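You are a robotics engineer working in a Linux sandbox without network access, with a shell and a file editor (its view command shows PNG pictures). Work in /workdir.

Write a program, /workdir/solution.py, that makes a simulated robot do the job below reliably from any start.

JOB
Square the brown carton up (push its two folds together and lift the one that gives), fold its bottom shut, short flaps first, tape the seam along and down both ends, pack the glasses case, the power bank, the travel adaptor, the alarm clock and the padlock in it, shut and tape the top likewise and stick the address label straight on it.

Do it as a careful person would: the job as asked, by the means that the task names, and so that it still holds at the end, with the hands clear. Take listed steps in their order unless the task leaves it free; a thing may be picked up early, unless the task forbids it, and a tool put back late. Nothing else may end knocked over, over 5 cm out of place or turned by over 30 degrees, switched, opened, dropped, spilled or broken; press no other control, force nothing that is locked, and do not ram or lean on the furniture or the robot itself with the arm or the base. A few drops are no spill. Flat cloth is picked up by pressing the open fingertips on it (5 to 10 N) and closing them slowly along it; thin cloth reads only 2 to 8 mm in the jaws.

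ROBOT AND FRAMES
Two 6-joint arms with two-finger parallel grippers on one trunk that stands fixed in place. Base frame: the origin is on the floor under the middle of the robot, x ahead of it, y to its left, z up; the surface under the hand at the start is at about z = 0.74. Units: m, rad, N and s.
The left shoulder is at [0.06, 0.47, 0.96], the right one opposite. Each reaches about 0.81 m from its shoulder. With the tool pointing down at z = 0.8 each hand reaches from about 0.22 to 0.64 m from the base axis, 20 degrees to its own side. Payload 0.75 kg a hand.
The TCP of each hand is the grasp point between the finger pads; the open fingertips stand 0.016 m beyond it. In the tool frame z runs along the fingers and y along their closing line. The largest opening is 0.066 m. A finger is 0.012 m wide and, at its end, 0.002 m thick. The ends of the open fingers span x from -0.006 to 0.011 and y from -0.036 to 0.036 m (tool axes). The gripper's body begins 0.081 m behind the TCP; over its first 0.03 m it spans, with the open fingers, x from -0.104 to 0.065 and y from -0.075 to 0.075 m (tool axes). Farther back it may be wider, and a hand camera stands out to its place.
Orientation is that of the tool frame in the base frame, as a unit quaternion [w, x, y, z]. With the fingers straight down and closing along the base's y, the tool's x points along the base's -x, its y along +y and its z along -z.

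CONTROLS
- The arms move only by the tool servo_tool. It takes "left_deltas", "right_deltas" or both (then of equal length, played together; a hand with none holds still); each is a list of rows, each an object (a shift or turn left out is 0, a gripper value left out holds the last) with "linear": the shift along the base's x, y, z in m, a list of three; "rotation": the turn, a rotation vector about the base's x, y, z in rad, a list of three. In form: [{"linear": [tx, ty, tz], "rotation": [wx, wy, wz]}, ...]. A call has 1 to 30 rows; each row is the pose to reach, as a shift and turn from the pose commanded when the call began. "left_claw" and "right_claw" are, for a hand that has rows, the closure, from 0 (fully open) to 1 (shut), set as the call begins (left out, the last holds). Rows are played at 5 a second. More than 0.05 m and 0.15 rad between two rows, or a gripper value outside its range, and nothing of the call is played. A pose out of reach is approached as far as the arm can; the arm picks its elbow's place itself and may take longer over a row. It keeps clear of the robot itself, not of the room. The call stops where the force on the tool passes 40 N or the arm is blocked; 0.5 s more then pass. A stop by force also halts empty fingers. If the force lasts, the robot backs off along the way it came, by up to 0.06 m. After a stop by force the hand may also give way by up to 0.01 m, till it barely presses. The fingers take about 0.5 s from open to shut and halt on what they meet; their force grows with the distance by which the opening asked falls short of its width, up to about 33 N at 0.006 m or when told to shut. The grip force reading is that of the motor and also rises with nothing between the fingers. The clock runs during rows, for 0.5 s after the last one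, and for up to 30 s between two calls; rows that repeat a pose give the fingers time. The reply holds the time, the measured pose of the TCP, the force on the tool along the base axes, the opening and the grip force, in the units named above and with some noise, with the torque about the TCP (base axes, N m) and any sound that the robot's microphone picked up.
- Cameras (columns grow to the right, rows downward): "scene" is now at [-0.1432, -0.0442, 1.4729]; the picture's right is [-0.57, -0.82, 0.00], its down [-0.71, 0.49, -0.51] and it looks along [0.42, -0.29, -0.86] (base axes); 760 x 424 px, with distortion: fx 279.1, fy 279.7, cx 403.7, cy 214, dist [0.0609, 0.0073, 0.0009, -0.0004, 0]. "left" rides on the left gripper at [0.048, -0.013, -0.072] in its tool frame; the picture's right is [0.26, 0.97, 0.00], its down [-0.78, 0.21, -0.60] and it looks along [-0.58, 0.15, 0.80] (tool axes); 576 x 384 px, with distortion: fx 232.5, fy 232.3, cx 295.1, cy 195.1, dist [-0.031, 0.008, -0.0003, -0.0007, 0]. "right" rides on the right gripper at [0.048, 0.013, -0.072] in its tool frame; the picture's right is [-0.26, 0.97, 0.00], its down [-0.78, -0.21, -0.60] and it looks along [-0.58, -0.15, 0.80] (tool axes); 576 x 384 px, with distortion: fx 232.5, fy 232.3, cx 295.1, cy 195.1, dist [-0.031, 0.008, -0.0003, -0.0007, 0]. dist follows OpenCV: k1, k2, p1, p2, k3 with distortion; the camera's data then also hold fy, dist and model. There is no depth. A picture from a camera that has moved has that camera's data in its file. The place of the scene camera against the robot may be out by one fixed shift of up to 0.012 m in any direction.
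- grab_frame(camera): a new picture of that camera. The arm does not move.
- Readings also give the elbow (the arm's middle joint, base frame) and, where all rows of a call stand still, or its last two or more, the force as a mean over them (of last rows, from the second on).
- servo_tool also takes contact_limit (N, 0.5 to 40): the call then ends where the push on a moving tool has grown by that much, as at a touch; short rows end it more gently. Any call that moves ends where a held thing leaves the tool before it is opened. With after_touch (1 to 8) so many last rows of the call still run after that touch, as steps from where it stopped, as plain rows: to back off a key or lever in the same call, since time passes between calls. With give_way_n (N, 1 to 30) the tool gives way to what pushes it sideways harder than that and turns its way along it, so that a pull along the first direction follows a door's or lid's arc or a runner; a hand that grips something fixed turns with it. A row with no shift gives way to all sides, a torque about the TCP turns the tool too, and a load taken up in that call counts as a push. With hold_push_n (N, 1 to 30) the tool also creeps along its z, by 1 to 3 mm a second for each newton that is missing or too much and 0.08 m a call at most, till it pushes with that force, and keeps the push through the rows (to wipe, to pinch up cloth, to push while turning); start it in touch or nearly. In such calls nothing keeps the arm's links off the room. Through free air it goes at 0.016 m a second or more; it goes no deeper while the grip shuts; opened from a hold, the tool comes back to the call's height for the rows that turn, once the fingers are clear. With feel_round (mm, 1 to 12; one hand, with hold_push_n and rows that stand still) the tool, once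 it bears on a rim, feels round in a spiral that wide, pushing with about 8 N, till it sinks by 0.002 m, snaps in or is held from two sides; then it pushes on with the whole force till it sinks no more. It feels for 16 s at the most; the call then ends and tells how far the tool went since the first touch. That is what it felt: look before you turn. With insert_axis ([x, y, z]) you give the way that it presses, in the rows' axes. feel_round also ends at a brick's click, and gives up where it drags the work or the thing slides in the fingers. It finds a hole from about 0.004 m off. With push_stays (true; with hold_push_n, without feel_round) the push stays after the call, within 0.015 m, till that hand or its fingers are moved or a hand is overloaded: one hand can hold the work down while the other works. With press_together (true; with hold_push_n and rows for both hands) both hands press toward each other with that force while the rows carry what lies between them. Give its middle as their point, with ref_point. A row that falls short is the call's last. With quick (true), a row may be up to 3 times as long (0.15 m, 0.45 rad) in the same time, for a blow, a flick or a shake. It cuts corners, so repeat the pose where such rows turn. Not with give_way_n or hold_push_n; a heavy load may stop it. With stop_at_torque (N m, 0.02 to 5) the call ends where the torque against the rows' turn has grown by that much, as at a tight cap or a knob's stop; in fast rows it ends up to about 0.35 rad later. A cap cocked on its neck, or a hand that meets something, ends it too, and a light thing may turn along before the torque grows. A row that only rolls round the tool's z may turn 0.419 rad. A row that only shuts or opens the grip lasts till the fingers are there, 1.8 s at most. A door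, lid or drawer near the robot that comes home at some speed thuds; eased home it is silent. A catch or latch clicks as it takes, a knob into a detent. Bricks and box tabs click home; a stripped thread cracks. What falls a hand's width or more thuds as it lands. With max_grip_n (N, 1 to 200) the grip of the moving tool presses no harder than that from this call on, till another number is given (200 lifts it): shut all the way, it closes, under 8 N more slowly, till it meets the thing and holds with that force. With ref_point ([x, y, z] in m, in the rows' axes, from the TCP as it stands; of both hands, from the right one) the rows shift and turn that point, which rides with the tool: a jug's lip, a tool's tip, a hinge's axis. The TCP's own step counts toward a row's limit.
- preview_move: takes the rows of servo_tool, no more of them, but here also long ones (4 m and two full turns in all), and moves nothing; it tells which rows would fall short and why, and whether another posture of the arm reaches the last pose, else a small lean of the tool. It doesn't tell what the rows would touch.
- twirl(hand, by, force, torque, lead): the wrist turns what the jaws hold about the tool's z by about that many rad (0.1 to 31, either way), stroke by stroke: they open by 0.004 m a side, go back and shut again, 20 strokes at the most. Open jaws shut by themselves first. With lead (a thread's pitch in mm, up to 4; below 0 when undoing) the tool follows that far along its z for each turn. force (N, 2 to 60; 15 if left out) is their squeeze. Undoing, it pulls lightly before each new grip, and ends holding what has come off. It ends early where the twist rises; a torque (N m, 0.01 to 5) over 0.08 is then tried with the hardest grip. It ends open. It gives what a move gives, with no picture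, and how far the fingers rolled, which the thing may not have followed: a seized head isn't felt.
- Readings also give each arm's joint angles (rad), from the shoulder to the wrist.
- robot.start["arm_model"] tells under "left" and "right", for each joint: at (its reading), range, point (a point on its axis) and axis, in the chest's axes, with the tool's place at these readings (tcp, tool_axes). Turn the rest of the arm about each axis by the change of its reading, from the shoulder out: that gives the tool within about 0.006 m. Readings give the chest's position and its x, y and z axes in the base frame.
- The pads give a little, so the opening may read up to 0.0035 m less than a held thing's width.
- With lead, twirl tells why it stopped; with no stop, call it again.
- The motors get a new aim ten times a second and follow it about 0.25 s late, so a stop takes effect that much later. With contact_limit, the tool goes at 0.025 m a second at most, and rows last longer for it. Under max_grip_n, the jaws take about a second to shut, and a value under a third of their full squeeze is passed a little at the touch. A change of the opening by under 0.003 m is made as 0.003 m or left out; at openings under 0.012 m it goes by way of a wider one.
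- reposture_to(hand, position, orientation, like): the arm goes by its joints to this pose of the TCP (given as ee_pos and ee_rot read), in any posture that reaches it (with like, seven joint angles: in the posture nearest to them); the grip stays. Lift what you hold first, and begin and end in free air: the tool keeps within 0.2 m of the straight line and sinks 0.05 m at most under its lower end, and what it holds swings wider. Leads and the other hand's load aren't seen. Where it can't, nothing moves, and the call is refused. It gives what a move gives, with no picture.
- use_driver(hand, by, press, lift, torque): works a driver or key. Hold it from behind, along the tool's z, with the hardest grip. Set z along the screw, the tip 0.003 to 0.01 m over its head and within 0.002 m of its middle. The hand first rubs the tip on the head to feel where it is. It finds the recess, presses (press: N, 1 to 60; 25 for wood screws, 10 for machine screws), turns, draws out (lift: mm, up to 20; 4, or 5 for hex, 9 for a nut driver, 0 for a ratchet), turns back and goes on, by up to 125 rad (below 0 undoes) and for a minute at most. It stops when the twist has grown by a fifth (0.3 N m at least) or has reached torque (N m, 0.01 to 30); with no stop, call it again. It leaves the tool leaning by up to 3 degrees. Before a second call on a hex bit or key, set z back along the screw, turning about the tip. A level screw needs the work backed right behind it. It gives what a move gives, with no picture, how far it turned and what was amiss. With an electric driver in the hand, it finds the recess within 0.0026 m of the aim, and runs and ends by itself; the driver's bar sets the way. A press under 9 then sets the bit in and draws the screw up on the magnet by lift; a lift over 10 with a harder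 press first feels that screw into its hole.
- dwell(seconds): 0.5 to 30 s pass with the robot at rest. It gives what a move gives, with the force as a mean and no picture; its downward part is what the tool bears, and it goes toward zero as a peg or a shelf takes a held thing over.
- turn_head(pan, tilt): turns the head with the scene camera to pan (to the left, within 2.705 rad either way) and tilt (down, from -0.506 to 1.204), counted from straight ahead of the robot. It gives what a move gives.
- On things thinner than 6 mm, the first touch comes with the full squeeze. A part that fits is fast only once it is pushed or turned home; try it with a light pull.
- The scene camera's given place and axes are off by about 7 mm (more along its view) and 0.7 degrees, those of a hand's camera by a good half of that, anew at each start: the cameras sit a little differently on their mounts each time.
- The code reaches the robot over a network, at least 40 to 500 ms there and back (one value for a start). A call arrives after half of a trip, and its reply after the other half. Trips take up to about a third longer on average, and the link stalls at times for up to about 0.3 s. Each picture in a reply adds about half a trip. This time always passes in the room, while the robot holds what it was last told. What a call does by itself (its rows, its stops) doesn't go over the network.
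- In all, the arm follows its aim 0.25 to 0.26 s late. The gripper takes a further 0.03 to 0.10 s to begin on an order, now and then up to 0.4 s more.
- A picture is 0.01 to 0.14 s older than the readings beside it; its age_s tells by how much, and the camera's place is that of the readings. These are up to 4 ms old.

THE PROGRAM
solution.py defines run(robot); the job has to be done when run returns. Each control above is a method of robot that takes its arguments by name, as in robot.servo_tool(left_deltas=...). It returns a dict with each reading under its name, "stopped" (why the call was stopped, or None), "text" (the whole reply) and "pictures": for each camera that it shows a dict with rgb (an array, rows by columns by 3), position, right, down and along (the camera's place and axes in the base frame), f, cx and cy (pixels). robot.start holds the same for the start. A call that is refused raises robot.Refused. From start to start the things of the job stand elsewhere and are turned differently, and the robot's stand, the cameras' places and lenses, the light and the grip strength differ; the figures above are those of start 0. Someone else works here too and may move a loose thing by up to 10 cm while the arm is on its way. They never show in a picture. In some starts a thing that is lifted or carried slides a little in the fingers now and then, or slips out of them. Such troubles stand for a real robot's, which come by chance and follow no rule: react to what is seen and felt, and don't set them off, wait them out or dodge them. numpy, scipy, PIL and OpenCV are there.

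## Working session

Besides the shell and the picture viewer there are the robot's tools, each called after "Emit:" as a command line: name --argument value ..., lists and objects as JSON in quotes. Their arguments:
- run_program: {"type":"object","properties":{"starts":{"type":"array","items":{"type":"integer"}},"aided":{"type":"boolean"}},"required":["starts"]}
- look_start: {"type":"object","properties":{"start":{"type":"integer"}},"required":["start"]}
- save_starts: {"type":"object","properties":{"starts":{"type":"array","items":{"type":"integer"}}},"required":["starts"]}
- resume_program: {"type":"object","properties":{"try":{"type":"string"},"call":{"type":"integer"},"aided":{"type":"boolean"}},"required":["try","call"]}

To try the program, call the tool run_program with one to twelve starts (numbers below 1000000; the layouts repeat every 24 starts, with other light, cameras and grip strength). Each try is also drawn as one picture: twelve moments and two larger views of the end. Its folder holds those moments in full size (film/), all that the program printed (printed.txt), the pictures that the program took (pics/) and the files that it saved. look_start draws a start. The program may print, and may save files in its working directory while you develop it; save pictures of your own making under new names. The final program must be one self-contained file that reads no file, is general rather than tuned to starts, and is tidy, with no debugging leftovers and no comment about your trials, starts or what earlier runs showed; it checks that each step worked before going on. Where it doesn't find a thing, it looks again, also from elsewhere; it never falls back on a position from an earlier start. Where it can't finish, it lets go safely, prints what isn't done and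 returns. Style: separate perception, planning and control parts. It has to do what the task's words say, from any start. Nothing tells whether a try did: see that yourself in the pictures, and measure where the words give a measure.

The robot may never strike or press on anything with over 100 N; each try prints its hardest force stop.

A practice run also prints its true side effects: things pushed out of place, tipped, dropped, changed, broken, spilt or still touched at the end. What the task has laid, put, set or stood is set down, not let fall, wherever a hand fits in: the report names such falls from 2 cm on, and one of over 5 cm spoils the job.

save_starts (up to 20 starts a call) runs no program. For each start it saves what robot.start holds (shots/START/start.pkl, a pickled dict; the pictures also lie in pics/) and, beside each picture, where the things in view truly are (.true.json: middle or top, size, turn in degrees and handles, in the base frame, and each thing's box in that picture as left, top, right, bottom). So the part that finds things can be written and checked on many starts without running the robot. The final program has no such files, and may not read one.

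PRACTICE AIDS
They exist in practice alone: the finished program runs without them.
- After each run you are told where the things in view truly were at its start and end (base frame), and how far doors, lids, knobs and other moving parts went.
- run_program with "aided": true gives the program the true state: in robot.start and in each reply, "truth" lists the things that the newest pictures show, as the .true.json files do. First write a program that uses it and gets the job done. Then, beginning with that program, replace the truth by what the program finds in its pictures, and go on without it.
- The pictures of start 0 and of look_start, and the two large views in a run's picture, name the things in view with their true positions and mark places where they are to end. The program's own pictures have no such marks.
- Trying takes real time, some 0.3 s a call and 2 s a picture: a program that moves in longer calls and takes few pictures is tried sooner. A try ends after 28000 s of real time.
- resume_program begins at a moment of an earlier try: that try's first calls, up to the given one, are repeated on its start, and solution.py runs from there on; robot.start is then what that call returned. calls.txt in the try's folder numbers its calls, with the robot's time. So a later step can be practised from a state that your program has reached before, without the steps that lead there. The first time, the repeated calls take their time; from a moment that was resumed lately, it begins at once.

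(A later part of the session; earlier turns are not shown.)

```bash
cd /workdir; cat src/40_route.py src/50_control.py; cat solution.py; cat dev/core.py dev/data.py
```

```text
# ======================================================================== planning

JOINT_REACH = vec(0.5, 0.5, 0.4, 0.15, 0.2, 0.1)      # about how far the hand goes per rad of each joint
ROBOT_BODY = [Block(Frame(0, 0, 0), (-0.5, 0.18), (-0.59, 0.59), (0, 0.835))] + [
    Block(Frame(0.06, y, 0), (-0.07, 0.06), (-0.06, 0.06), (0, 1.0)) for y in (0.47, -0.47)]


def clearance(side, q, hand, blocks, other=None):
    """Least distance of the arm from the blocks and from the other arm's balls, for each posture."""
    centres, radii = arm_balls(side, q, hand)
    gaps = np.min([block.distance(centres) for block in blocks], 0) - radii
    if other is not None:
        apart = norm(centres[:, :, None] - other[0][0], axis=-1) - other[1]
        gaps = np.minimum(gaps, apart.min(-1) - radii)
    return gaps.min(1)


def filled_in(poses, step=0.03, angle=0.12):
    """The straight ways between poses, cut into short steps."""
    dense = [poses[0]]
    for a, b in zip(poses, poses[1:]):
        n = int(max(norm(b[0] - a[0]) / step, norm(rotvec_of(b[1] @ a[1].T)) / angle)) + 1
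        dense += between(a, b, np.arange(1, n + 1) / n)
    return dense


def best_postures(side, poses, now=None):
    """The better of the two wrist postures for a whole motion: its slack and its postures."""
    dense = filled_in(poses)
    paths = [follow(side, dense, q) for q in inverse(side, dense[:1])[0]]
    path = max(paths, key=lambda p: min(slack(p), 0.15) - (0 if now is None else 0.002 * np.abs(p[0] - now).sum()))
    return slack(path), path


def plan_route(start, goal, gap, margin=0.025):
    """Postures from start to goal whose joining lines keep gap(postures) above the margin."""
    ends = np.array([start, goal])
    gaps_at_ends = gap(ends)

    def free(q):
        away = norm((q[:, None] - ends) * JOINT_REACH, axis=-1)
        return gap(q) > np.minimum(margin, (gaps_at_ends - 0.002 + 0.2 * away).min(1))

    def line_is_free(a, b):
        n = int(norm((b - a) * JOINT_REACH) / 0.012) + 2
        return free(a + np.linspace(0, 1, n)[:, None] * (b - a)).all()

    if line_is_free(start, goal):
        return ends
    random = np.random.default_rng(0)
    nodes, tested = ends, {(0, 1): False}
    for spread in (0.12, 0.25, 0.4, 0.6, 0.9):
        along = np.clip(random.uniform(-0.4, 1.4, (90, 1)), 0, 1)
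        noise = random.normal(size=(90, 6)) * vec(0.6, 1, 1, 0.7, 1, 0.5) - vec(0, 0.8, 0, 0, 0, 0)
        new = np.clip(start + along * (goal - start) + spread * noise, JOINT_LOW + 0.1, JOINT_HIGH - 0.1)
        new = new[new[:, 2] > ELBOW_BENT]
        nodes = np.r_[nodes, new[free(new)]]
        cost = norm((nodes[:, None] - nodes) * JOINT_REACH, axis=-1) + 0.05
        for (i, j), is_free in tested.items():
            if not is_free:
                cost[i, j] = cost[j, i] = np.inf
        for _ in range(250):
            length, previous = dijkstra(cost, indices=1, return_predecessors=True)
            if not np.isfinite(length[0]):
                break
            route = [0]
            while route[-1] != 1:
                route.append(previous[route[-1]])
            for i, j in zip(route, route[1:]):
                edge = min(i, j), max(i, j)
                if edge not in tested:
                    tested[edge] = line_is_free(nodes[i], nodes[j])
                if not tested[edge]:
                    cost[i, j] = cost[j, i] = np.inf
                    break
            else:
                return nodes[route]
    raise Trouble('the arm finds no free way')


# ======================================================================== control

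ROW_TIME = 0.2
FORCE_STEP = 2.5                       # most that a push changes from row to row
HOME = {'left': vec(-0.1, -0.5, 1.9, 0, 1.5, 0), 'right': vec(-0.1, -0.5, 1.9, 0, 1.5, 0)}
AWAY = vec(-0.9, -0.8, 2.15, 0, 1.45, 0)


class Stopped(Trouble):
    """A move ended early: the arm met something, or what it held left the fingers."""


class Arm:
    """One arm's state. Poses and postures here are true ones, not readings."""

    def __init__(self, side):
        self.side = side
        self.offsets = np.zeros(6)     # true joint angles minus their readings
        self.mount = np.zeros(6)       # turn and shift of the hand camera on its mount
        self.push, self.pushing = ZERO, ZERO       # the force wanted, and how far it is built up
        self.push_point = FINGERTIP
        self.load = None               # mass, and its place in the tool frame
        self.held = np.zeros((0, 4))   # balls that fill what the hand holds
        self.direction = np.zeros(6)   # the way that each joint last moved

    def read(self, reply):
        self.reading = np.delete(reply[self.side + '_joint angles'], 2)
        self.read_position = vec(*reply[self.side + '_ee_pos'])
        self.opening = reply[self.side + '_opening']

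    @property
    def pose(self):
        p, R = forward(self.side, self.reading + self.offsets)
        return p + self.read_position - forward(self.side, self.reading)[0], R

    @property
    def aim(self):
        return forward(self.side, self.posture)

    @property
    def balls(self):
        return np.r_[hand_balls(self.opening), self.held]

    def command_for(self, q):
        """The joint command at which the soft joints settle on q, with the load and the push."""
        weight = own_weight(self.side, q)
        p, R = forward(self.side, q)
        loads = [(p + R @ self.push_point, self.pushing, 6)]
        if self.load:
            loads.append((p + R @ self.load[1], 9.81 * self.load[0] * Z, 6))
        friction = 0.00085 * vec(2, 5 + 1.3 * abs(weight[1]), 3 + 1.3 * abs(weight[2]), 3, 3, 3)
        return q - self.offsets - SAG * weight + GIVE * joint_torques(self.side, q, loads) + friction * self.direction

    def step_to(self, q):
        """Advance by one row; gives the pose to command."""
        self.direction = np.clip(self.direction + (q - self.posture) / 0.003, -1, 1)
        change = self.push - self.pushing
        self.pushing = self.pushing + change * min(1, FORCE_STEP / (norm(change) + 1e-9))
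        self.posture = q
        return forward(self.side, self.command_for(q))

    def settle(self):
        """Take the present place for the aim, as after a stop."""
        self.push, self.pushing, self.direction = ZERO, ZERO, np.zeros(6)
        self.posture = self.reading + self.offsets
        self.commanded = forward(self.side, self.command_for(self.posture))


class Rig:
    """Moves the two arms and takes pictures."""

    def __init__(self, robot):
        self.robot = robot
        self.arms = {side: Arm(side) for side in SIDES}
        self.left, self.right = self.arms['left'], self.arms['right']
        self.blocks = {'table': Block(Frame(0, 0, 0), (0, 2), (-2, 2), (0, TABLE_Z))}
        self.scene_error = np.zeros(6)
        self.sounds = []
        for arm in self.arms.values():
            arm.read(robot.start)
            arm.settle()

    def call(self, control, **arguments):
        try:
            reply = getattr(self.robot, control)(**arguments)
        except self.robot.Refused as refusal:
            raise Trouble(f'{control} was refused: {refusal}') from refusal
        if 'left_ee_pos' in reply:
            for arm in self.arms.values():
                arm.read(reply)
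        self.sounds += [line for line in reply['text'].splitlines() if line.startswith('heard')]
        return reply

    def heard(self, sound):
        """Whether this was heard since the last time of asking."""
        sounds, self.sounds = self.sounds, []
        return any(sound in line for line in sounds)

    def look(self, camera='scene'):
        picture = self.call('grab_frame', camera=camera)['pictures'][camera]
        if camera == 'scene':
            return View(picture).correct(self.scene_error)
        arm = self.arms[camera]
        return View(picture, arm).correct(arm.mount, arm.offsets)

    def wait(self, seconds):
        self.call('dwell', seconds=seconds)

    def reposture(self, side, q):
        """Go by the joints; this also makes the commanded pose known exactly."""
        arm = self.arms[side]
        arm.commanded = p, R = arm.step_to(q)
        x, y, z, w = Rotation.from_matrix(R).as_quat()
        reply = self.call('reposture_to', hand=side, position=p.tolist(), orientation=[w, x, y, z],
                          like=np.insert(arm.command_for(q), 2, 0).tolist())
        if reply['stopped']:
            arm.settle()
            raise Stopped(reply['stopped'])

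    def play(self, paths, claws=None, **options):
        """Play one posture a row for each side in paths, and more rows while a push builds up."""
        ramp = max(norm(self.arms[side].push - self.arms[side].pushing) for side in paths) / FORCE_STEP
        count = max(int(np.ceil(ramp - 1e-6)), *map(len, paths.values()))
        for first in range(0, count, 30):
            arguments = dict(options)
            for side, path in paths.items():
                arm = self.arms[side]
                poses = [arm.step_to(path[min(i, len(path) - 1)]) for i in range(first, min(first + 30, count))]
                arguments[side + '_deltas'] = [{'linear': (p - arm.commanded[0]).tolist(),
                                                'rotation': rotvec_of(R @ arm.commanded[1].T).tolist()}
                                               for p, R in poses]
                arm.commanded = poses[-1]
                if claws and side in claws:
                    arguments[side + '_claw'] = float(claws[side])
            reply = self.call('servo_tool', **arguments)
            if reply['stopped']:
                for side in paths:
                    self.arms[side].settle()
                raise Stopped(reply['stopped'])

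    def move(self, speed=0.15, turn_speed=0.55, claws=None, **goals):
        """Straight moves of one hand or both together, each through a pose or a list of poses."""
        ways = {side: [self.arms[side].aim] + (goal if isinstance(goal, list) else [goal])
                for side, goal in goals.items()}
        legs = max(map(len, ways.values())) - 1
        ways = {side: way + way[-1:] * (legs + 1 - len(way)) for side, way in ways.items()}
        times = np.cumsum([0] + [1e-4 + max(max(norm(way[i + 1][0] - way[i][0]) / speed,
                                                norm(rotvec_of(way[i + 1][1] @ way[i][1].T)) / turn_speed)
                                            for way in ways.values()) for i in range(legs)])
        rows = np.linspace(0, times[-1], int(times[-1] / ROW_TIME) + 2)[1:]
        progress = np.minimum(np.interp(rows, times, np.arange(legs + 1)), legs - 1e-9)
        paths = {}
        for side, way in ways.items():
            poses = [between(way[int(s)], way[int(s) + 1], [s % 1])[0] for s in progress]
            paths[side] = follow(side, poses, self.arms[side].posture)
            if slack(np.r_[[self.arms[side].posture], paths[side]]) < -0.4:
                raise Trouble(f'the {side} arm cannot follow a move')
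        self.play(paths, claws)

    def hold(self, rows=1, claws=None, sides=SIDES, **options):
        """Stand still for some rows, while a push changes or the jaws move."""
        self.play({side: [self.arms[side].posture] * rows for side in sides}, claws, **options)

    def grip(self, side, closure, rows=4, **options):
        self.hold(rows, {side: closure}, [side], **options)

    def gap(self, side, ignore=()):
        """A function from postures to their clearance in the room as it is now."""
        other = self.arms[SIDES[side == 'left']]
        blocks = ROBOT_BODY + [block for name, block in self.blocks.items() if name not in ignore]
        balls = arm_balls(other.side, other.posture, other.balls)
        return lambda q: clearance(side, q, self.arms[side].balls, blocks, balls)

    def travel(self, side, goal, then=(), claw=None, pace=1.0):
        """Go round everything to a posture, or to a pose in the posture that suits the poses after it."""
        arm = self.arms[side]
        if isinstance(goal, tuple):
            room, path = best_postures(side, [goal, *then], arm.posture)
            if room < -0.15:
                raise Trouble(f'the {side} arm does not reach')
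            goal = path[0]
        route = plan_route(arm.posture, goal, self.gap(side))
        rows = []
        for a, b in zip(route, route[1:]):
            p, R = forward(side, a + np.linspace(0, 1, 41)[:, None] * (b - a))
            steps = np.maximum(norm(np.diff(p, axis=0), axis=1) / 0.04,
                               norm(rotvec_of(R[1:] @ R[:-1].transpose(0, 2, 1)), axis=1) / 0.12)
            steps = np.cumsum(np.r_[0, np.maximum(steps, np.abs(b - a).max() / 40 / 0.2) / pace + 1e-6])
            marks = np.linspace(0, steps[-1], int(steps[-1]) + 2)[1:]
            rows += [a + f * (b - a) for f in np.interp(marks, steps, np.linspace(0, 1, 41))] + [b]
        self.play({side: rows[:-1]}, None if claw is None else {side: claw})
        if np.abs(arm.reading + arm.offsets - goal).max() > 0.4:
            self.reposture(side, goal)


import sys; sys.path.insert(0,'/workdir/dev')
from core import *
def calibration_postures(side,target,view,now,count=7):
    p0,R0=forward(side,view.reading); eye=R0.T@(view.told[0]-p0); axes=R0.T@view.told[1]
    ray=unit(axes@vec(0,-0.15,1))
    random=np.random.default_rng(1); poses=[]
    for head,pitch,roll,d in random.uniform((-180,5,-180,0.2),(180,100,180,0.42),(3000,4)):
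        R=tool(head,pitch,roll); p=target-R@(ray*d+eye)
        if 0.89<p[2]<1.1 and 0.25<p[0]<0.58 and (R@ray)[2]<-0.55: poses.append((p,R))
    q=inverse(side,poses).reshape(-1,6); q=q[[slack(x)>0.2 for x in q]]
    q=q[clearance(side,q,hand_balls(),ROBOT_BODY+[Block(Frame(0,0,0),(0,2),(-2,2),(0,0.85)),Block(Frame(0,0,0),(0.64,2),(-2,2),(0,1.02))])>0.02]
    w=vec(1,2,2,1,1,0.4); chosen=[norm((q-now)*w,axis=1).argmin()]
    while len(chosen)<count: chosen.append(norm((q[:,None]-q[chosen])*w,axis=-1).min(1).argmax())
    left=list(q[chosen]); out=[now]
    while left: out.append(left.pop(int(np.argmin([np.abs(x-out[-1]).sum() for x in left]))))
    print(len(q)); return out[1:]
def run(robot):
    r=begin(robot)
    r.blocks['low']=Block(Frame(0,0,0),(0,2),(-2,2),(0,0.84)); r.blocks['card']=Block(Frame(0,0,0),(0.66,2),(-2,2),(0,1.02))
    for k in SIDES: r.reposture(k,r.arms[k].posture+vec(0,-0.08,0,0,0,0))
    for k in SIDES: r.travel(k,AWAY)
    r.call('turn_head',pan=-0.25,tilt=0.85); r.look()
    T={t['name']:t for t in robot.start['truth']}; T.update(Dev.truth)
    t=T['brown carton left wall']; W=-vec(*t['axis']); target=vec(*t['pivot'])-np.cross(Z,W)*0.03
    for k in SIDES:
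        v=r.look(k)
        for q in calibration_postures(k,target,v,r.arms[k].posture):
            r.travel(k,q); r.look(k)
        r.travel(k,AWAY)
    r.look()
"dev access to the src parts, with logging and resume"
import glob,os,sys,pickle,time
import numpy as np
np.set_printoptions(precision=4,suppress=True,linewidth=160)
for _f in sorted(glob.glob('/workdir/src/*.py')): exec(compile(open(_f).read(),_f,'exec'))
exec(compile(open('/workdir/dev/hooks.py').read(),'/workdir/dev/hooks.py','exec'))
"offline access to saved pictures"
from core import *
import json
sys.path.insert(0,'/workdir/tmp'); from mont import montage
def load(f):
    f=f.rsplit('.',1)[0]; d=pickle.load(open(f+'.pkl','rb')); p=dict(d['pic'],rgb=cv2.imread(f+'.png')[:,:,::-1]); k=os.path.basename(f).split('_')[1]
    arms={}
    for s in SIDES:
        a=Arm(s)
        if 'arms' in d: a.__dict__.update(d['arms'][s])
        else:
            h=d['hands'][s]; a.reading=h['q']; a.offsets=h.get('off',np.zeros(6)); a.opening=h['open']; a.read_position=h.get('rp',h['p']); a.posture=a.reading+a.offsets
            a.mount={'right':np.r_[rad([-0.41,-0.37,0.13]),0.0047,0.0001,-0.0033],'left':np.r_[rad([-0.14,-0.25,0.33]),0,-0.0003,0.0044]}[s]
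            if 'raw' in p: p.update(p['raw'])
        arms[s]=a
    v=View(p,arms.get(k)); v.correct(arms[k].mount,arms[k].offsets) if k in arms else v.correct(d.get('scene_error',np.zeros(6)))
    v.truth={t['name']:t for t in d['truth'] or []}; v.arms=arms; v.file=f; v.cam=k; return v
def shot(n):
    st=pickle.load(open(f'/workdir/shots/{n}/start.pkl','rb')); v=View(st['pictures']['scene'])
    v.truth={t['name']:t for f in glob.glob(f'/workdir/shots/{n}/pics/*.true.json') for t in json.load(open(f))['things']}; v.cam='scene'; v.start=st; return v
def views(pat): return [load(f) for f in sorted(glob.glob('/workdir/runs/'+pat+'.png'))]
def flat_truth(T):
    t=T['brown carton left wall']; f=Frame(*t['centre'][:2],heading(-vec(*t['axis'])))
    if 'brown carton inside' in T: f=Frame(f.x,f.y,T['brown carton inside']['yaw']+90)
    return f.moved(u=-0.0272)
def draw(v,segs=(),pts=(),k=2,crop=None):
    im=cv2.resize(v.rgb[:,:,::-1].astype(np.uint8),None,fx=k,fy=k,interpolation=cv2.INTER_CUBIC)
    for a,b in segs: cv2.polylines(im,[np.int32(((v.project(np.linspace(a,b,12))+.5)*k-.5)*16)],False,(0,255,0),1,cv2.LINE_AA,4)
    for p in pts: cv2.circle(im,np.int32(((p+.5)*k-.5)*16).tolist(),16,(0,0,255),-1,cv2.LINE_AA,4)
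    if crop is not None:
        c=np.int32(v.project(crop[0])*k); w,h=crop[1]*k,crop[2]*k; im=cv2.getRectSubPix(im,(w,h),(float(c[0]),float(c[1])))
    return im
def show(ims,cols,scale=1): cv2.imwrite('/workdir/tmp/v.png',montage(ims,cols,scale))
```

```bash
cd /workdir; cat dev/hooks.py; cat dev/steps.py; cat dev/gun.py; cat dev/exp_stand4.py; cat dev/dry; cat dev/log; cat dev/res; cat dev/view.py
```

```text
import os,sys,glob,pickle,time
class Dev: n=0; truth={}; clock=0; quiet=False; job=None
_call=Rig.call
def _logged(s,control,**a):
    Dev.n+=1; r=_call(s,control,**a); Dev.clock=r.get('clock',Dev.clock)
    for t in r.get('truth',[]): Dev.truth[t['name']]=dict(t,n=Dev.n)
    if control in('servo_tool','reposture_to'):
        for k in SIDES:
            if k+'_deltas' in a or a.get('hand')==k:
                h=s.arms[k]; p,R=h.pose; dp,dR=h.aim
                print(f"[{Dev.n} t={Dev.clock:.0f}] {k[0]} p={p.round(3)} e={((p-dp)*1000).round().astype(int)} re={deg(rotvec_of(R@dR.T)).round().astype(int)} f={np.round(r[k+'_wrist_force']).astype(int)} op={h.opening}")
    for l in r['text'].split('\n'):
        if l.startswith(('heard','stopped')) or 'leant' in l: print('   >>',Dev.n,l[:150])
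    if control=='grab_frame':
        c=a['camera']; os.makedirs('my',exist_ok=True); p=r['pictures'][c]; name=f'my/{Dev.n:03d}_{c}'; cv2.imwrite(name+'.png',p['rgb'][:,:,::-1])
        pickle.dump({'pic':{k:v for k,v in p.items() if k!='rgb'},'truth':r.get('truth'),'arms':{k:dict(s.arms[k].__dict__) for k in SIDES},'scene_error':s.scene_error},open(name+'.pkl','wb'))
    return r
Rig.call=_logged
def save(rig):
    os.makedirs('st',exist_ok=True); rb=rig.robot; rig.robot=None
    pickle.dump((Dev.job or rig,Dev.n,Dev.truth),open(f'st/{Dev.n}.pk','wb')); rig.robot=rb
def _saving(f):
    def g(s,*a,**k):
        try: return f(s,*a,**k)
        finally: save(s)
    return g
for _n in('play','reposture','wait'): setattr(Rig,_n,_saving(getattr(Rig,_n)))
def flaps(*only):
    out=[]; o2=[]
    for n,t in Dev.truth.items():
        if t['n']!=Dev.n: continue
        if 'now' in t:
            if abs(t['now'])>0.5: out.append(f"{n.replace('brown carton ','').replace(' flap','').replace(' wall','').replace(' bottom','B').replace(' top','T')}={t['now']:g}")
        elif n=='brown carton' or any(o in n for o in only) or ('tape' in n and 'gun' not in n): o2.append(f"{n.split()[-1]} {t.get('centre',t.get('top'))} yaw {t.get('yaw')} tilt {t.get('tilt')}")
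    print('    T',' '.join(sorted(out)),'|','; '.join(o2))
def see(rig,c='scene',*only):
    rig.call('grab_frame',camera=c); flaps(*only); save(rig)
def begin(robot,state=None):
    sys.stdout=open('log.txt','w',buffering=1); rig=Rig(robot)
    if state:
        f=glob.glob(f'/workdir/runs/{state[0]:03d}_*/st/{state[1]}.pk*')[0]; d=pickle.load(open(f,'rb'))
        if f.endswith('pk'):
            o,Dev.n,Dev.truth=d; getattr(o,'rig',o).robot=robot; return o
        Dev.n,Dev.truth=d['n'],d['truth']
        for k,h in rig.arms.items(): e=d[k]; h.offsets=e['off']; h.commanded=e['cp'],e['cR']; h.posture=e['dq']; h.direction=e['dir']; h.reading=e['q']; h.read_position=e['rp']; h.opening=e['open']
        rig.right.mount=np.r_[rad([-0.41,-0.37,0.13]),0.0047,0.0001,-0.0033]; rig.left.mount=np.r_[rad([-0.14,-0.25,0.33]),0,-0.0003,0.0044]
    return rig
from gun import *
def close(b,ztop,pose=None):
    HL,HR=b.h['left'],b.h['right']; S={}
    def look():
        b.see(); c,w=pose(b) if pose else boxpose(b,ztop); Y=Rz(D(w)); S.update(c=c,Y=Y,W=Y[:,0],U=Y[:,1]); print(c,w); return c,Y,Y[:,0],Y[:,1]
    c,Y,W,U=look()
    def flap(sg,a,r,out=0):
        a=D(a); return c+U*sg*0.1267-Z*0.0035+r*(-sg*np.sin(a)*U+np.cos(a)*Z)+(0.0018+out)*(sg*np.cos(a)*U+np.sin(a)*Z)
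    def ns(sg,a): a=D(a); return -(sg*np.cos(a)*U+np.sin(a)*Z)
    def P(sg,a,out=0): return at(flap(sg,a,0.06,out+0.003),Y@tool(-90*sg,np.interp(a,(0,90,125),(35,45,53)),0))
    b.jump('left',*P(1,0,0.04),then=[P(1,122)]); b.jump('right',*P(-1,0,0.04),then=[P(-1,122)])
    b.move(left=P(1,0),right=P(-1,0),v=0.05)
    for a in (8,20,40,60,80,100,122):
        HL.F=ns(1,a)*6; HR.F=ns(-1,a)*6; b.move(left=P(1,a),right=P(-1,a),v=0.05)
    b.wait(5); b.see(); HL.F=HR.F=Z*0
    b.move(left=[P(1,95),P(1,70),P(1,70,0.03)],right=[P(-1,95),P(-1,70),P(-1,70,0.03)],v=0.06)
    b.move(left=(HL.dp+Z*0.03+U*0.11,None),right=(HR.dp+Z*0.08,None),claw={'left':0.4},v=0.08)
    c,Y,W,U=look()
    def FK(h): return at(c-W*0.005+Z*(h-0.0017),Y@tool(0,76,0))
    b.jump('right',*FK(0.11),then=[FK(0)]); b.move(right=FK(0.045),v=0.06); b.pic('right'); HR.F=-Z*5; b.move(right=FK(-0.008),v=0.03); b.pic('right')
    c,Y,W,U=look()
    def lf(sg,a,r,out): a=D(a); return c+W*sg*0.0995+r*(-sg*np.sin(a)*W+np.cos(a)*Z)+(0.0018+out)*(sg*np.cos(a)*W+np.sin(a)*Z)
    def nf(sg,a): a=D(a); return -(sg*np.cos(a)*W+np.sin(a)*Z)
    def FL(sg,a,u=0.10): return at(lf(sg,a,0.08,-0.0017)+U*(u+0.003),rv(-U*sg*D(a))@Y@tool(-90,15,0))
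    def FF(sg,a,t): return nf(sg,a)*6+(sg*np.sin(D(a))*W-np.cos(D(a))*Z)*t*np.cos(D(a))
    def pinch(sg):
        b.jump('left',*FL(sg,0,0.165),then=[FL(sg,0),FL(sg,40),FL(sg,78)]); b.move(left=FL(sg,0,0.15),claw={'left':0.4}); b.move(left=FL(sg,0),v=0.05)
        b.grip('left',1,6,max_grip_n=20)
    pinch(1)
    for a in (10,22,35,48): HL.F=FF(1,a,9); b.move(left=FL(1,a),v=0.03)
    HR.F=Z*0; b.move(right=[(HR.dp+Z*0.05,None),(HR.dp+Z*0.14-W*0.03,None),(HR.dp+Z*0.14-W*0.03-U*0.1,None)],v=0.08); b.see()
    HL.F=FF(1,78,8); b.move(left=[FL(1,64),FL(1,78)],v=0.03); b.wait(4)
    HL.F=nf(1,78)*3; b.grip('left',0.75,3); HL.F=Z*0; b.move(left=[FL(1,60),FL(1,45),FL(1,45,0.165)],v=0.05); c,Y,W,U=look()
    pinch(-1); HL.F=-Z*12; b.grip('left',1,4)
    for a in (10,22,35,55,78): HL.F=FF(-1,a,13); b.move(left=FL(-1,a),v=0.03)
    c,Y,W,U=look()
    def FR(a,out=0): return at(lf(-1,a,0.06,out+0.003)-U*0.02,Y@tool(0,60,0))
    p,R=FR(78,0.05); b.jump('right',p+Z*0.04,R,then=[FR(90)]); b.move(right=[(p,R),FR(78)],v=0.06); HR.F=nf(-1,78)*5; b.grip('right',0,3)
    HL.F=Z*0; b.grip('left',0.75,3); b.move(left=FL(-1,78,0.17),v=0.05)
    HR.F=-Z*15; b.move(right=FR(90),v=0.015); c,Y,W,U=look()
    def HS(a,out=0): return at(lf(1,a,np.interp(a,(40,90),(0.075,0.066)),out+0.003)+U*0.09-W*0.0335,Y@tool(-90,45,0))
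    p,R=HS(37,0.025); b.jump('left',p+U*0.06+Z*0.02,R,then=[HS(90)]); b.move(left=(p,R),claw={'left':0}); b.move(left=HS(37),v=0.04)
    for a in (55,72,90): HL.F=nf(1,a)*6-Z*1.5; b.move(left=HS(a),v=0.04)
    HL.F=-Z*20; b.grip('left',0,6); HR.F=Z*0; b.move(right=(HR.dp+Z*0.1-W*0.05,None),v=0.06); look()
    b.jump('right',A(0.4,-0.55,0.98),DOWN)
def gunpick(b,P,yaw,lean=44):
    HR=b.h['right']; Q=Rz(D(yaw)); G=Gun(A(-0.037,-0.017,-0.007),lean,180); O=np.zeros(3)
    p,R=G.hand(P,Q,O)
    q=min(ik('right',p,R),key=lambda q:abs(q[3]-1.5)+abs(q[5]-1.2)); up=p-R[:,2]*0.03+Z*0.06
    b.jump('right',up+Z*0.05,R,like=near('right',up+Z*0.05,R,q)); b.move(right=(up,R),claw={'right':0}); b.pic('right')
    b.move(right=[(p-R[:,2]*0.03,R),(p,R)],v=0.05); b.grip('right',1,6,max_grip_n=200); b.pic('right')
    HR.load=(0.37,G.R.T@(A(0.03,0,0)-G.g)); b.move(right=(p+Z*0.12,R),v=0.1); b.pic('right'); b.see('scene','gun')
    return G
def tape(b,G,c,w,N=6.5,skip=False):
    HL,HR=b.h['left'],b.h['right']; Y=Rz(D(w)); W,U=Y[:,0],Y[:,1]; RH=G.R.T@(RHO-G.g); HR.Fat=RH; off=np.zeros(3)
    def T(u,z,th): return G.hand(c+off+U*u+Z*z,Qt(Y,th))
    def where(): r=HR.p+HR.R@RH-c; print('      roller u,w,z',(A(r@U,r@W,r[2])*1000).round(0),'tz',round(HR.t@HR.R[:,2],2),HR.open); return r
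    def go(u,z,th,F,v=0.04,L=None):
        HR.F=F
        if L is None: b.move(right=T(u,z,th),v=v,w=0.35,quiet=True)
        else: HL.F=L; b.move(right=T(u,z,th),left=(None,None),v=v,w=0.35,quiet=True)
        print(b.n,end=''); return where()
    if skip=='tools': return T,go
    if not skip:
        b.glide('right',*T(-0.2,-0.03,55),like=D([-24,34,85,77,73,-55])); where(); b.see('scene','gun'); b.pic('right')
        go(-0.152,-0.05,55,Z*0); go(-0.1405,-0.05,55,U*N,0.01); r=go(-0.1405,-0.049,55,U*N,0.002); off+=U*np.clip(r@U+0.1405,-0.008,0.008)
        go(-0.1405,-0.028,53,U*N+Z); go(-0.1405,-0.008,45,U*N+Z); b.see('scene','gun')
        go(-0.140,0.006,32,U*3+Z); go(-0.132,0.013,20,U*2.5); go(-0.12,0.012,8,U*1.5-Z*2.5); go(-0.11,0.012,0,U*1.5-Z*N); r=go(-0.09,0.012,-6,U*1.5-Z*N); off+=Z*np.clip(r[2]-0.012,-0.006,0.006); b.see('scene','gun'); b.pic('left')
        go(-0.04,0.012,-9,U*1.5-Z*N); go(0.02,0.012,-12,U*1.5-Z*N); b.see('scene','gun'); b.pic('left')
        HL.F=Z*0; b.grip('left',0,8)
        p,R=at(c+U*0.108+W*0.078+Z*0.002,Y@tool(-112,28,0))
        b.move(left=[(HL.dp+Z*0.025+U*0.01,None),(p+Z*0.02,R),(p,R)],claw={'left':0.65},v=0.06); HL.F=-Z*24; b.grip('left',0.65,10); b.see('scene','gun'); b.pic('left')
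    go(0.06,0.012,-18,U*1.5-Z*N,0.025); go(0.09,0.012,-26,U*1.5-Z*N,0.025); go(0.117,0.012,-33,U-Z*N,0.02)
    go(0.12,0.012,-45,-Z*2); go(0.136,0.012,-60,Z*0); go(0.143,-0.002,-63,Z*0,0.02,-Z*24+U*2); go(0.141,-0.012,-63,-U*2,0.02,-Z*24+U*4)
    for f in (5,7,9,11,13):
        go(0.1405,-0.012-f*0.0001,-63,-U*f-Z*1.5,0.0004)
        if 'heard: rip' in b.last['text']: break
    b.see('scene','gun')
    for z in (-0.024,-0.036,-0.048,-0.058): go(0.1405,z,-63,-U*(f+2)-Z*1.5,0.02)
    b.see('scene','gun')
    for th in range(-45,-15,7):
        go(0.1405,-0.052,th,-U*3.5,0.06,-Z*24+U*2)
        if 'snap' in b.last['text']: break
    go(0.175,-0.045,th,Z*0,L=-Z*20); b.move(right=[T(0.175,0.06,-35),T(-0.1,0.08,0),T(-0.25,0.08,30)],v=0.12); HL.F=Z*0; b.grip('left',0.65,8)
    b.move(left=[(HL.dp+Z*0.04+U*0.03,None),(c+U*0.23+Z*0.06,Y@tool(-90,25,0))]); b.pic('left'); b.see('scene','gun')
def seam(b,c,w,cam='scene',name='seam'):
    Y=Rz(D(w)); p=b.pic(cam)
    top=planeview(p,c,-Y[:,1],-Y[:,0],(-0.16,0.16),(-0.05,0.05),0.0005,0.02)
    cv2.imwrite(f'my/{b.n:03d}_{name}.png',top)
def gunback(b,G,P,yaw):
    HR=b.h['right']; Q=Rz(D(yaw)); O=np.zeros(3); p,R=G.hand(P,Q,O); HR.Fat=O
    q=min(ik('right',p,R),key=lambda q:abs(q[3]-1.5)+abs(q[5]-1.2))
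    b.glide('right',p+Z*0.1,R,like=near('right',p+Z*0.1,R,q)); b.see('scene','gun')
    b.move(right=[(p+Z*0.015,R)],v=0.08); b.move(right=[(p-Z*0.003,R)],v=0.02); b.see('scene','gun'); HR.load=None
    b.grip('right',0.3,5); b.move(right=[(p-R[:,2]*0.03+Z*0.01,R),(p-R[:,2]*0.03+Z*0.12,R)],v=0.08); b.see('scene','gun')
def flip(b,c,w,push=0.04,F=9):
    HL,HR=b.h['left'],b.h['right']; Y=Rz(D(w)); W,U=Y[:,0],Y[:,1]; c=A(c[0],c[1],0.882)
    def H(sg,ctr,a,gap=0.0): 
        pitch=np.interp(a,(110,180),(0,16))
        return at(ctr+U*sg*(0.1285+gap),rv(-U*D(a-180))@Y@tool(-90*sg,pitch,0))
    c1=c+U*push
    seq=[(0,0.895),(20,0.925),(45,0.935),(70,0.93),(100,0.90),(130,0.885),(155,0.865),(180,0.83),(180,0.805),(180,0.793)]
    path=lambda sg:[H(sg,A(c1[0],c1[1],z),a) for a,z in seq]
    b.jump('left',*H(1,c1,0,0.03),then=path(1)); b.jump('right',*H(-1,c,0,0.035),then=path(-1))
    b.move(left=H(1,c1,0,0.012),right=H(-1,c,0,0.03),claw={'left':0,'right':0}); b.pic('right'); b.move(right=H(-1,c1,0),v=0.03); b.move(left=H(1,c1,0),v=0.03)
    HL.F=-U*F; HR.F=U*F; b.move(left=(None,None),right=(None,None)); b.rows({k:[(b.h[k].dp,b.h[k].dR)]*4 for k in SH}); b.see()
    for i,(l,r) in enumerate(zip(path(1),path(-1))):
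        b.move(left=l,right=r,v=0.06,w=0.5)
        if i%2: b.see()
    HL.F=HR.F=Z*0; b.rows({k:[(b.h[k].dp,b.h[k].dR)]*4 for k in SH})
    b.move(left=(HL.dp+U*0.04+Z*0.02,None),right=(HR.dp-U*0.04+Z*0.02,None)); b.see()
from lib import *
RHO=A(0.143,-0.048,0)
class Gun:
    def __init__(s,g=A(-0.05,-0.017,-0.007),lean=10,roll=0): s.g=g; s.R=tool(0,90-lean,roll)
    def hand(s,pt,Q,ref=RHO): return (pt+Q@(s.g-ref),Q@s.R)
def Qt(Y,th):
    W,U=Y[:,0],Y[:,1]; x=np.sin(D(th))*U-np.cos(D(th))*Z; return np.column_stack([x,np.cross(-W,x),-W])
def drawgun(pic,p,R,G):
    im=np.ascontiguousarray(pic['rgb'][:,:,::-1]); Q=R@G.R.T; P=p-Q@G.g; t=np.linspace(0,2*np.pi,60)
    def poly(L,c): cv2.polylines(im,[np.int32(project(pic,P+np.array(L)@Q.T)*16)],True,c,1,cv2.LINE_AA,4)
    for c,r in(((0.040,0.011),0.053),((0.143,-0.048),0.012)):
        poly([(c[0]+r*np.cos(a),c[1]+r*np.sin(a),0.026) for a in t],(0,255,0))
    return im
import sys; sys.path.insert(0,'/workdir/dev')
from lib import *
def run(robot):
    b=begin(robot,(31,89)); HL,HR=b.h['left'],b.h['right']
    c=A(0.498,-0.117,0.7435); Y=Rz(D(2)); U=Y[:,1]; W=Y[:,0]; a=95.7
    def wall(sg,a,s,out=0): a=D(a); return c+U*sg*0.1215+s*(-np.cos(a)*U+np.sin(a)*Z)+sg*(0.0035+out)*(np.sin(a)*U+np.cos(a)*Z)
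    s=0.12; RL=Y@tool(-90,0,90); RR=Y@tool(90,0,0)
    m=c+Z*0.095; pl=wall(1,90,s)-m; pr=wall(-1,90,s)-m
    def both(t,z):
        Q=rv(U*D(t)); f=t/90; Yw=Rz(D(18*f)); p=A(m[0]-0.04*f,m[1]-0.05*f,z)
        return at(p+Yw@Q@pl,Yw@Q@RL),at(p+Yw@Q@pr,Yw@Q@RR),Yw@U
    T=((0,0.86),(25,0.905),(50,0.925),(75,0.912),(90,0.895),(90,0.883)); P=[both(*t) for t in T]
    b.rows({'left':[(HL.dp,HL.dR)]*3,'right':[(HR.dp,HR.dR)]*3},{'left':0,'right':0})
    b.jump('left',*at(wall(1,a,s,0.05),RL),then=[p[0] for p in P]); b.jump('right',*at(wall(-1,a,s,0.05),RR),then=[p[1] for p in P])
    b.move(left=at(wall(1,a,s,0.005),RL),right=at(wall(-1,a,s,0.005),RR),v=0.05); b.see()
    HL.F=-U*10+Z*0.6; HR.F=U*10+Z*0.6; b.rows({'left':[at(wall(1,90,s),RL)]*5,'right':[at(wall(-1,90,s),RR)]*5}); b.see()
    for l,r,U2 in P:
        HL.F=-U2*10+Z*0.6; HR.F=U2*10+Z*0.6; b.move(left=l,right=r,v=0.05); b.see()
    HL.F=HR.F=A(0,0,0)
    for i in range(2): b.move(left=(HL.dp+U2*0.02,None),right=(HR.dp-U2*0.02,None),v=0.03); b.see()
#!/usr/bin/env python3
"dry run of solution.py on a perfect fake robot"
import sys,os,pickle,runpy,time; sys.path.insert(0,'/workdir/dev')
import core; from core import *
os.makedirs('/workdir/tmp/dry',exist_ok=True); os.chdir('/workdir/tmp/dry')
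class R:
    class Refused(Exception): pass
    start=pickle.load(open('/workdir/shots/14/start.pkl','rb'))
import json
R.start['truth']=[t for f in glob.glob('/workdir/shots/14/pics/*.true.json') for t in json.load(open(f))['things']]
T=[0]
def call(s,name,**kw):
    Dev.n+=1; T[0]+=0.8
    for k,h in s.arms.items():
        h.reading=h.posture-h.offsets; h.read_position=forward(k,h.reading)[0]
        if k+'_claw' in kw: h.opening=max(0.066*(1-kw[k+'_claw']),0.04*(kw[k+'_claw']==1 and 'max_grip_n' in kw))
        if k+'_deltas' in kw:
            p=ZERO;Q=np.eye(3); T[0]+=0.2*len(kw[k+'_deltas'])/(1+('left_deltas' in kw and 'right_deltas' in kw))
            for d in kw[k+'_deltas']:
                p2=vec(*d['linear']);Q2=spin(d.get('rotation',ZERO))
                if norm(p2-p)>0.05 or norm(rotvec_of(Q2@Q.T))>0.15: sys.stderr.write(f'step too big call {Dev.n} {k}\n')
                p,Q=p2,Q2
    return {'stopped':None,'text':'','pictures':R.start['pictures']}
Rig.call=call; core.save=lambda r:None
op=Rig.play
def play(s,paths,*a,**k):
    for side,p in paths.items():
        sl=slack(np.r_[[s.arms[side].posture],p]); g=s.gap(side,('carton','table','gun'))(np.array(p)).min() if 0 else 1
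        if sl<0.02: sys.stderr.write(f'slack {sl:.2f} call {Dev.n+1} {side} line {[f.lineno for f in __import__("traceback").extract_stack() if "dry" not in f.filename and "runpy" not in f.filename][:3]} {np.array(p)[-1].round(2)}\n')
    return op(s,paths,*a,**k)
Rig.play=play
t=time.time(); runpy.run_path('/workdir/solution.py')['run'](R()); sys.stderr.write(f'dry ok, robot time {T[0]:.0f} s, cpu {time.time()-t:.1f} s\n')
#!/bin/bash
d=$(ls -dt /workdir/runs/*/ | head -1); echo $d; cat $d/log.txt | sed 's/  */ /g' | sed -E 's/ (back|front|left|right)[BT]=-?0(\.[0-4])? / /g; s/ (back|front|left|right)[BT]=-?0(\.[0-4])? / /g; s/ rows / /; s/\[ /[/g; s/ \]/]/g' | grep -E "${2:-.}" | tail -${1:-100}; cat $d/printed.txt | tail -8
#!/bin/bash
cd /workdir; dev/log ${1:-60}; python3 dev/view.py last ${2:-2} ${3:-1.0} ${@:4}
import sys,glob,os,cv2
sys.path.insert(0,'/workdir/tmp'); from mont import *
# view.py run [cols] [scale] [filter...]
def last(): return sorted(glob.glob('/workdir/runs/*'),key=os.path.getmtime)[-1]
run=sys.argv[1]; run=last() if run=='last' else glob.glob(f'/workdir/runs/{run}*')[0]
cols=int(sys.argv[2]); sc=float(sys.argv[3]); flt=sys.argv[4:]
crop=None
if flt and flt[0].startswith('c:'): crop=list(map(int,flt[0][2:].split(','))); flt=flt[1:]
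ims=[]
for f in sorted(glob.glob(run+'/my/*.png')):
    b=os.path.basename(f)
    if flt and not any(x in b for x in flt): continue
    i=cv2.imread(f)
    if 'scene' in b:
        if crop: i=i[crop[1]:crop[3],crop[0]:crop[2]]; i=cv2.resize(i,None,fx=576/i.shape[1],fy=576/i.shape[1],interpolation=cv2.INTER_CUBIC)
    else: i=cv2.rotate(i,cv2.ROTATE_180)
    i=i.copy(); cv2.putText(i,b[:-4],(4,16),0,0.55,(0,0,255),2); ims.append(i)
cv2.imwrite('/workdir/tmp/v.png',montage(ims,cols,sc)); print(run,len(ims))
```

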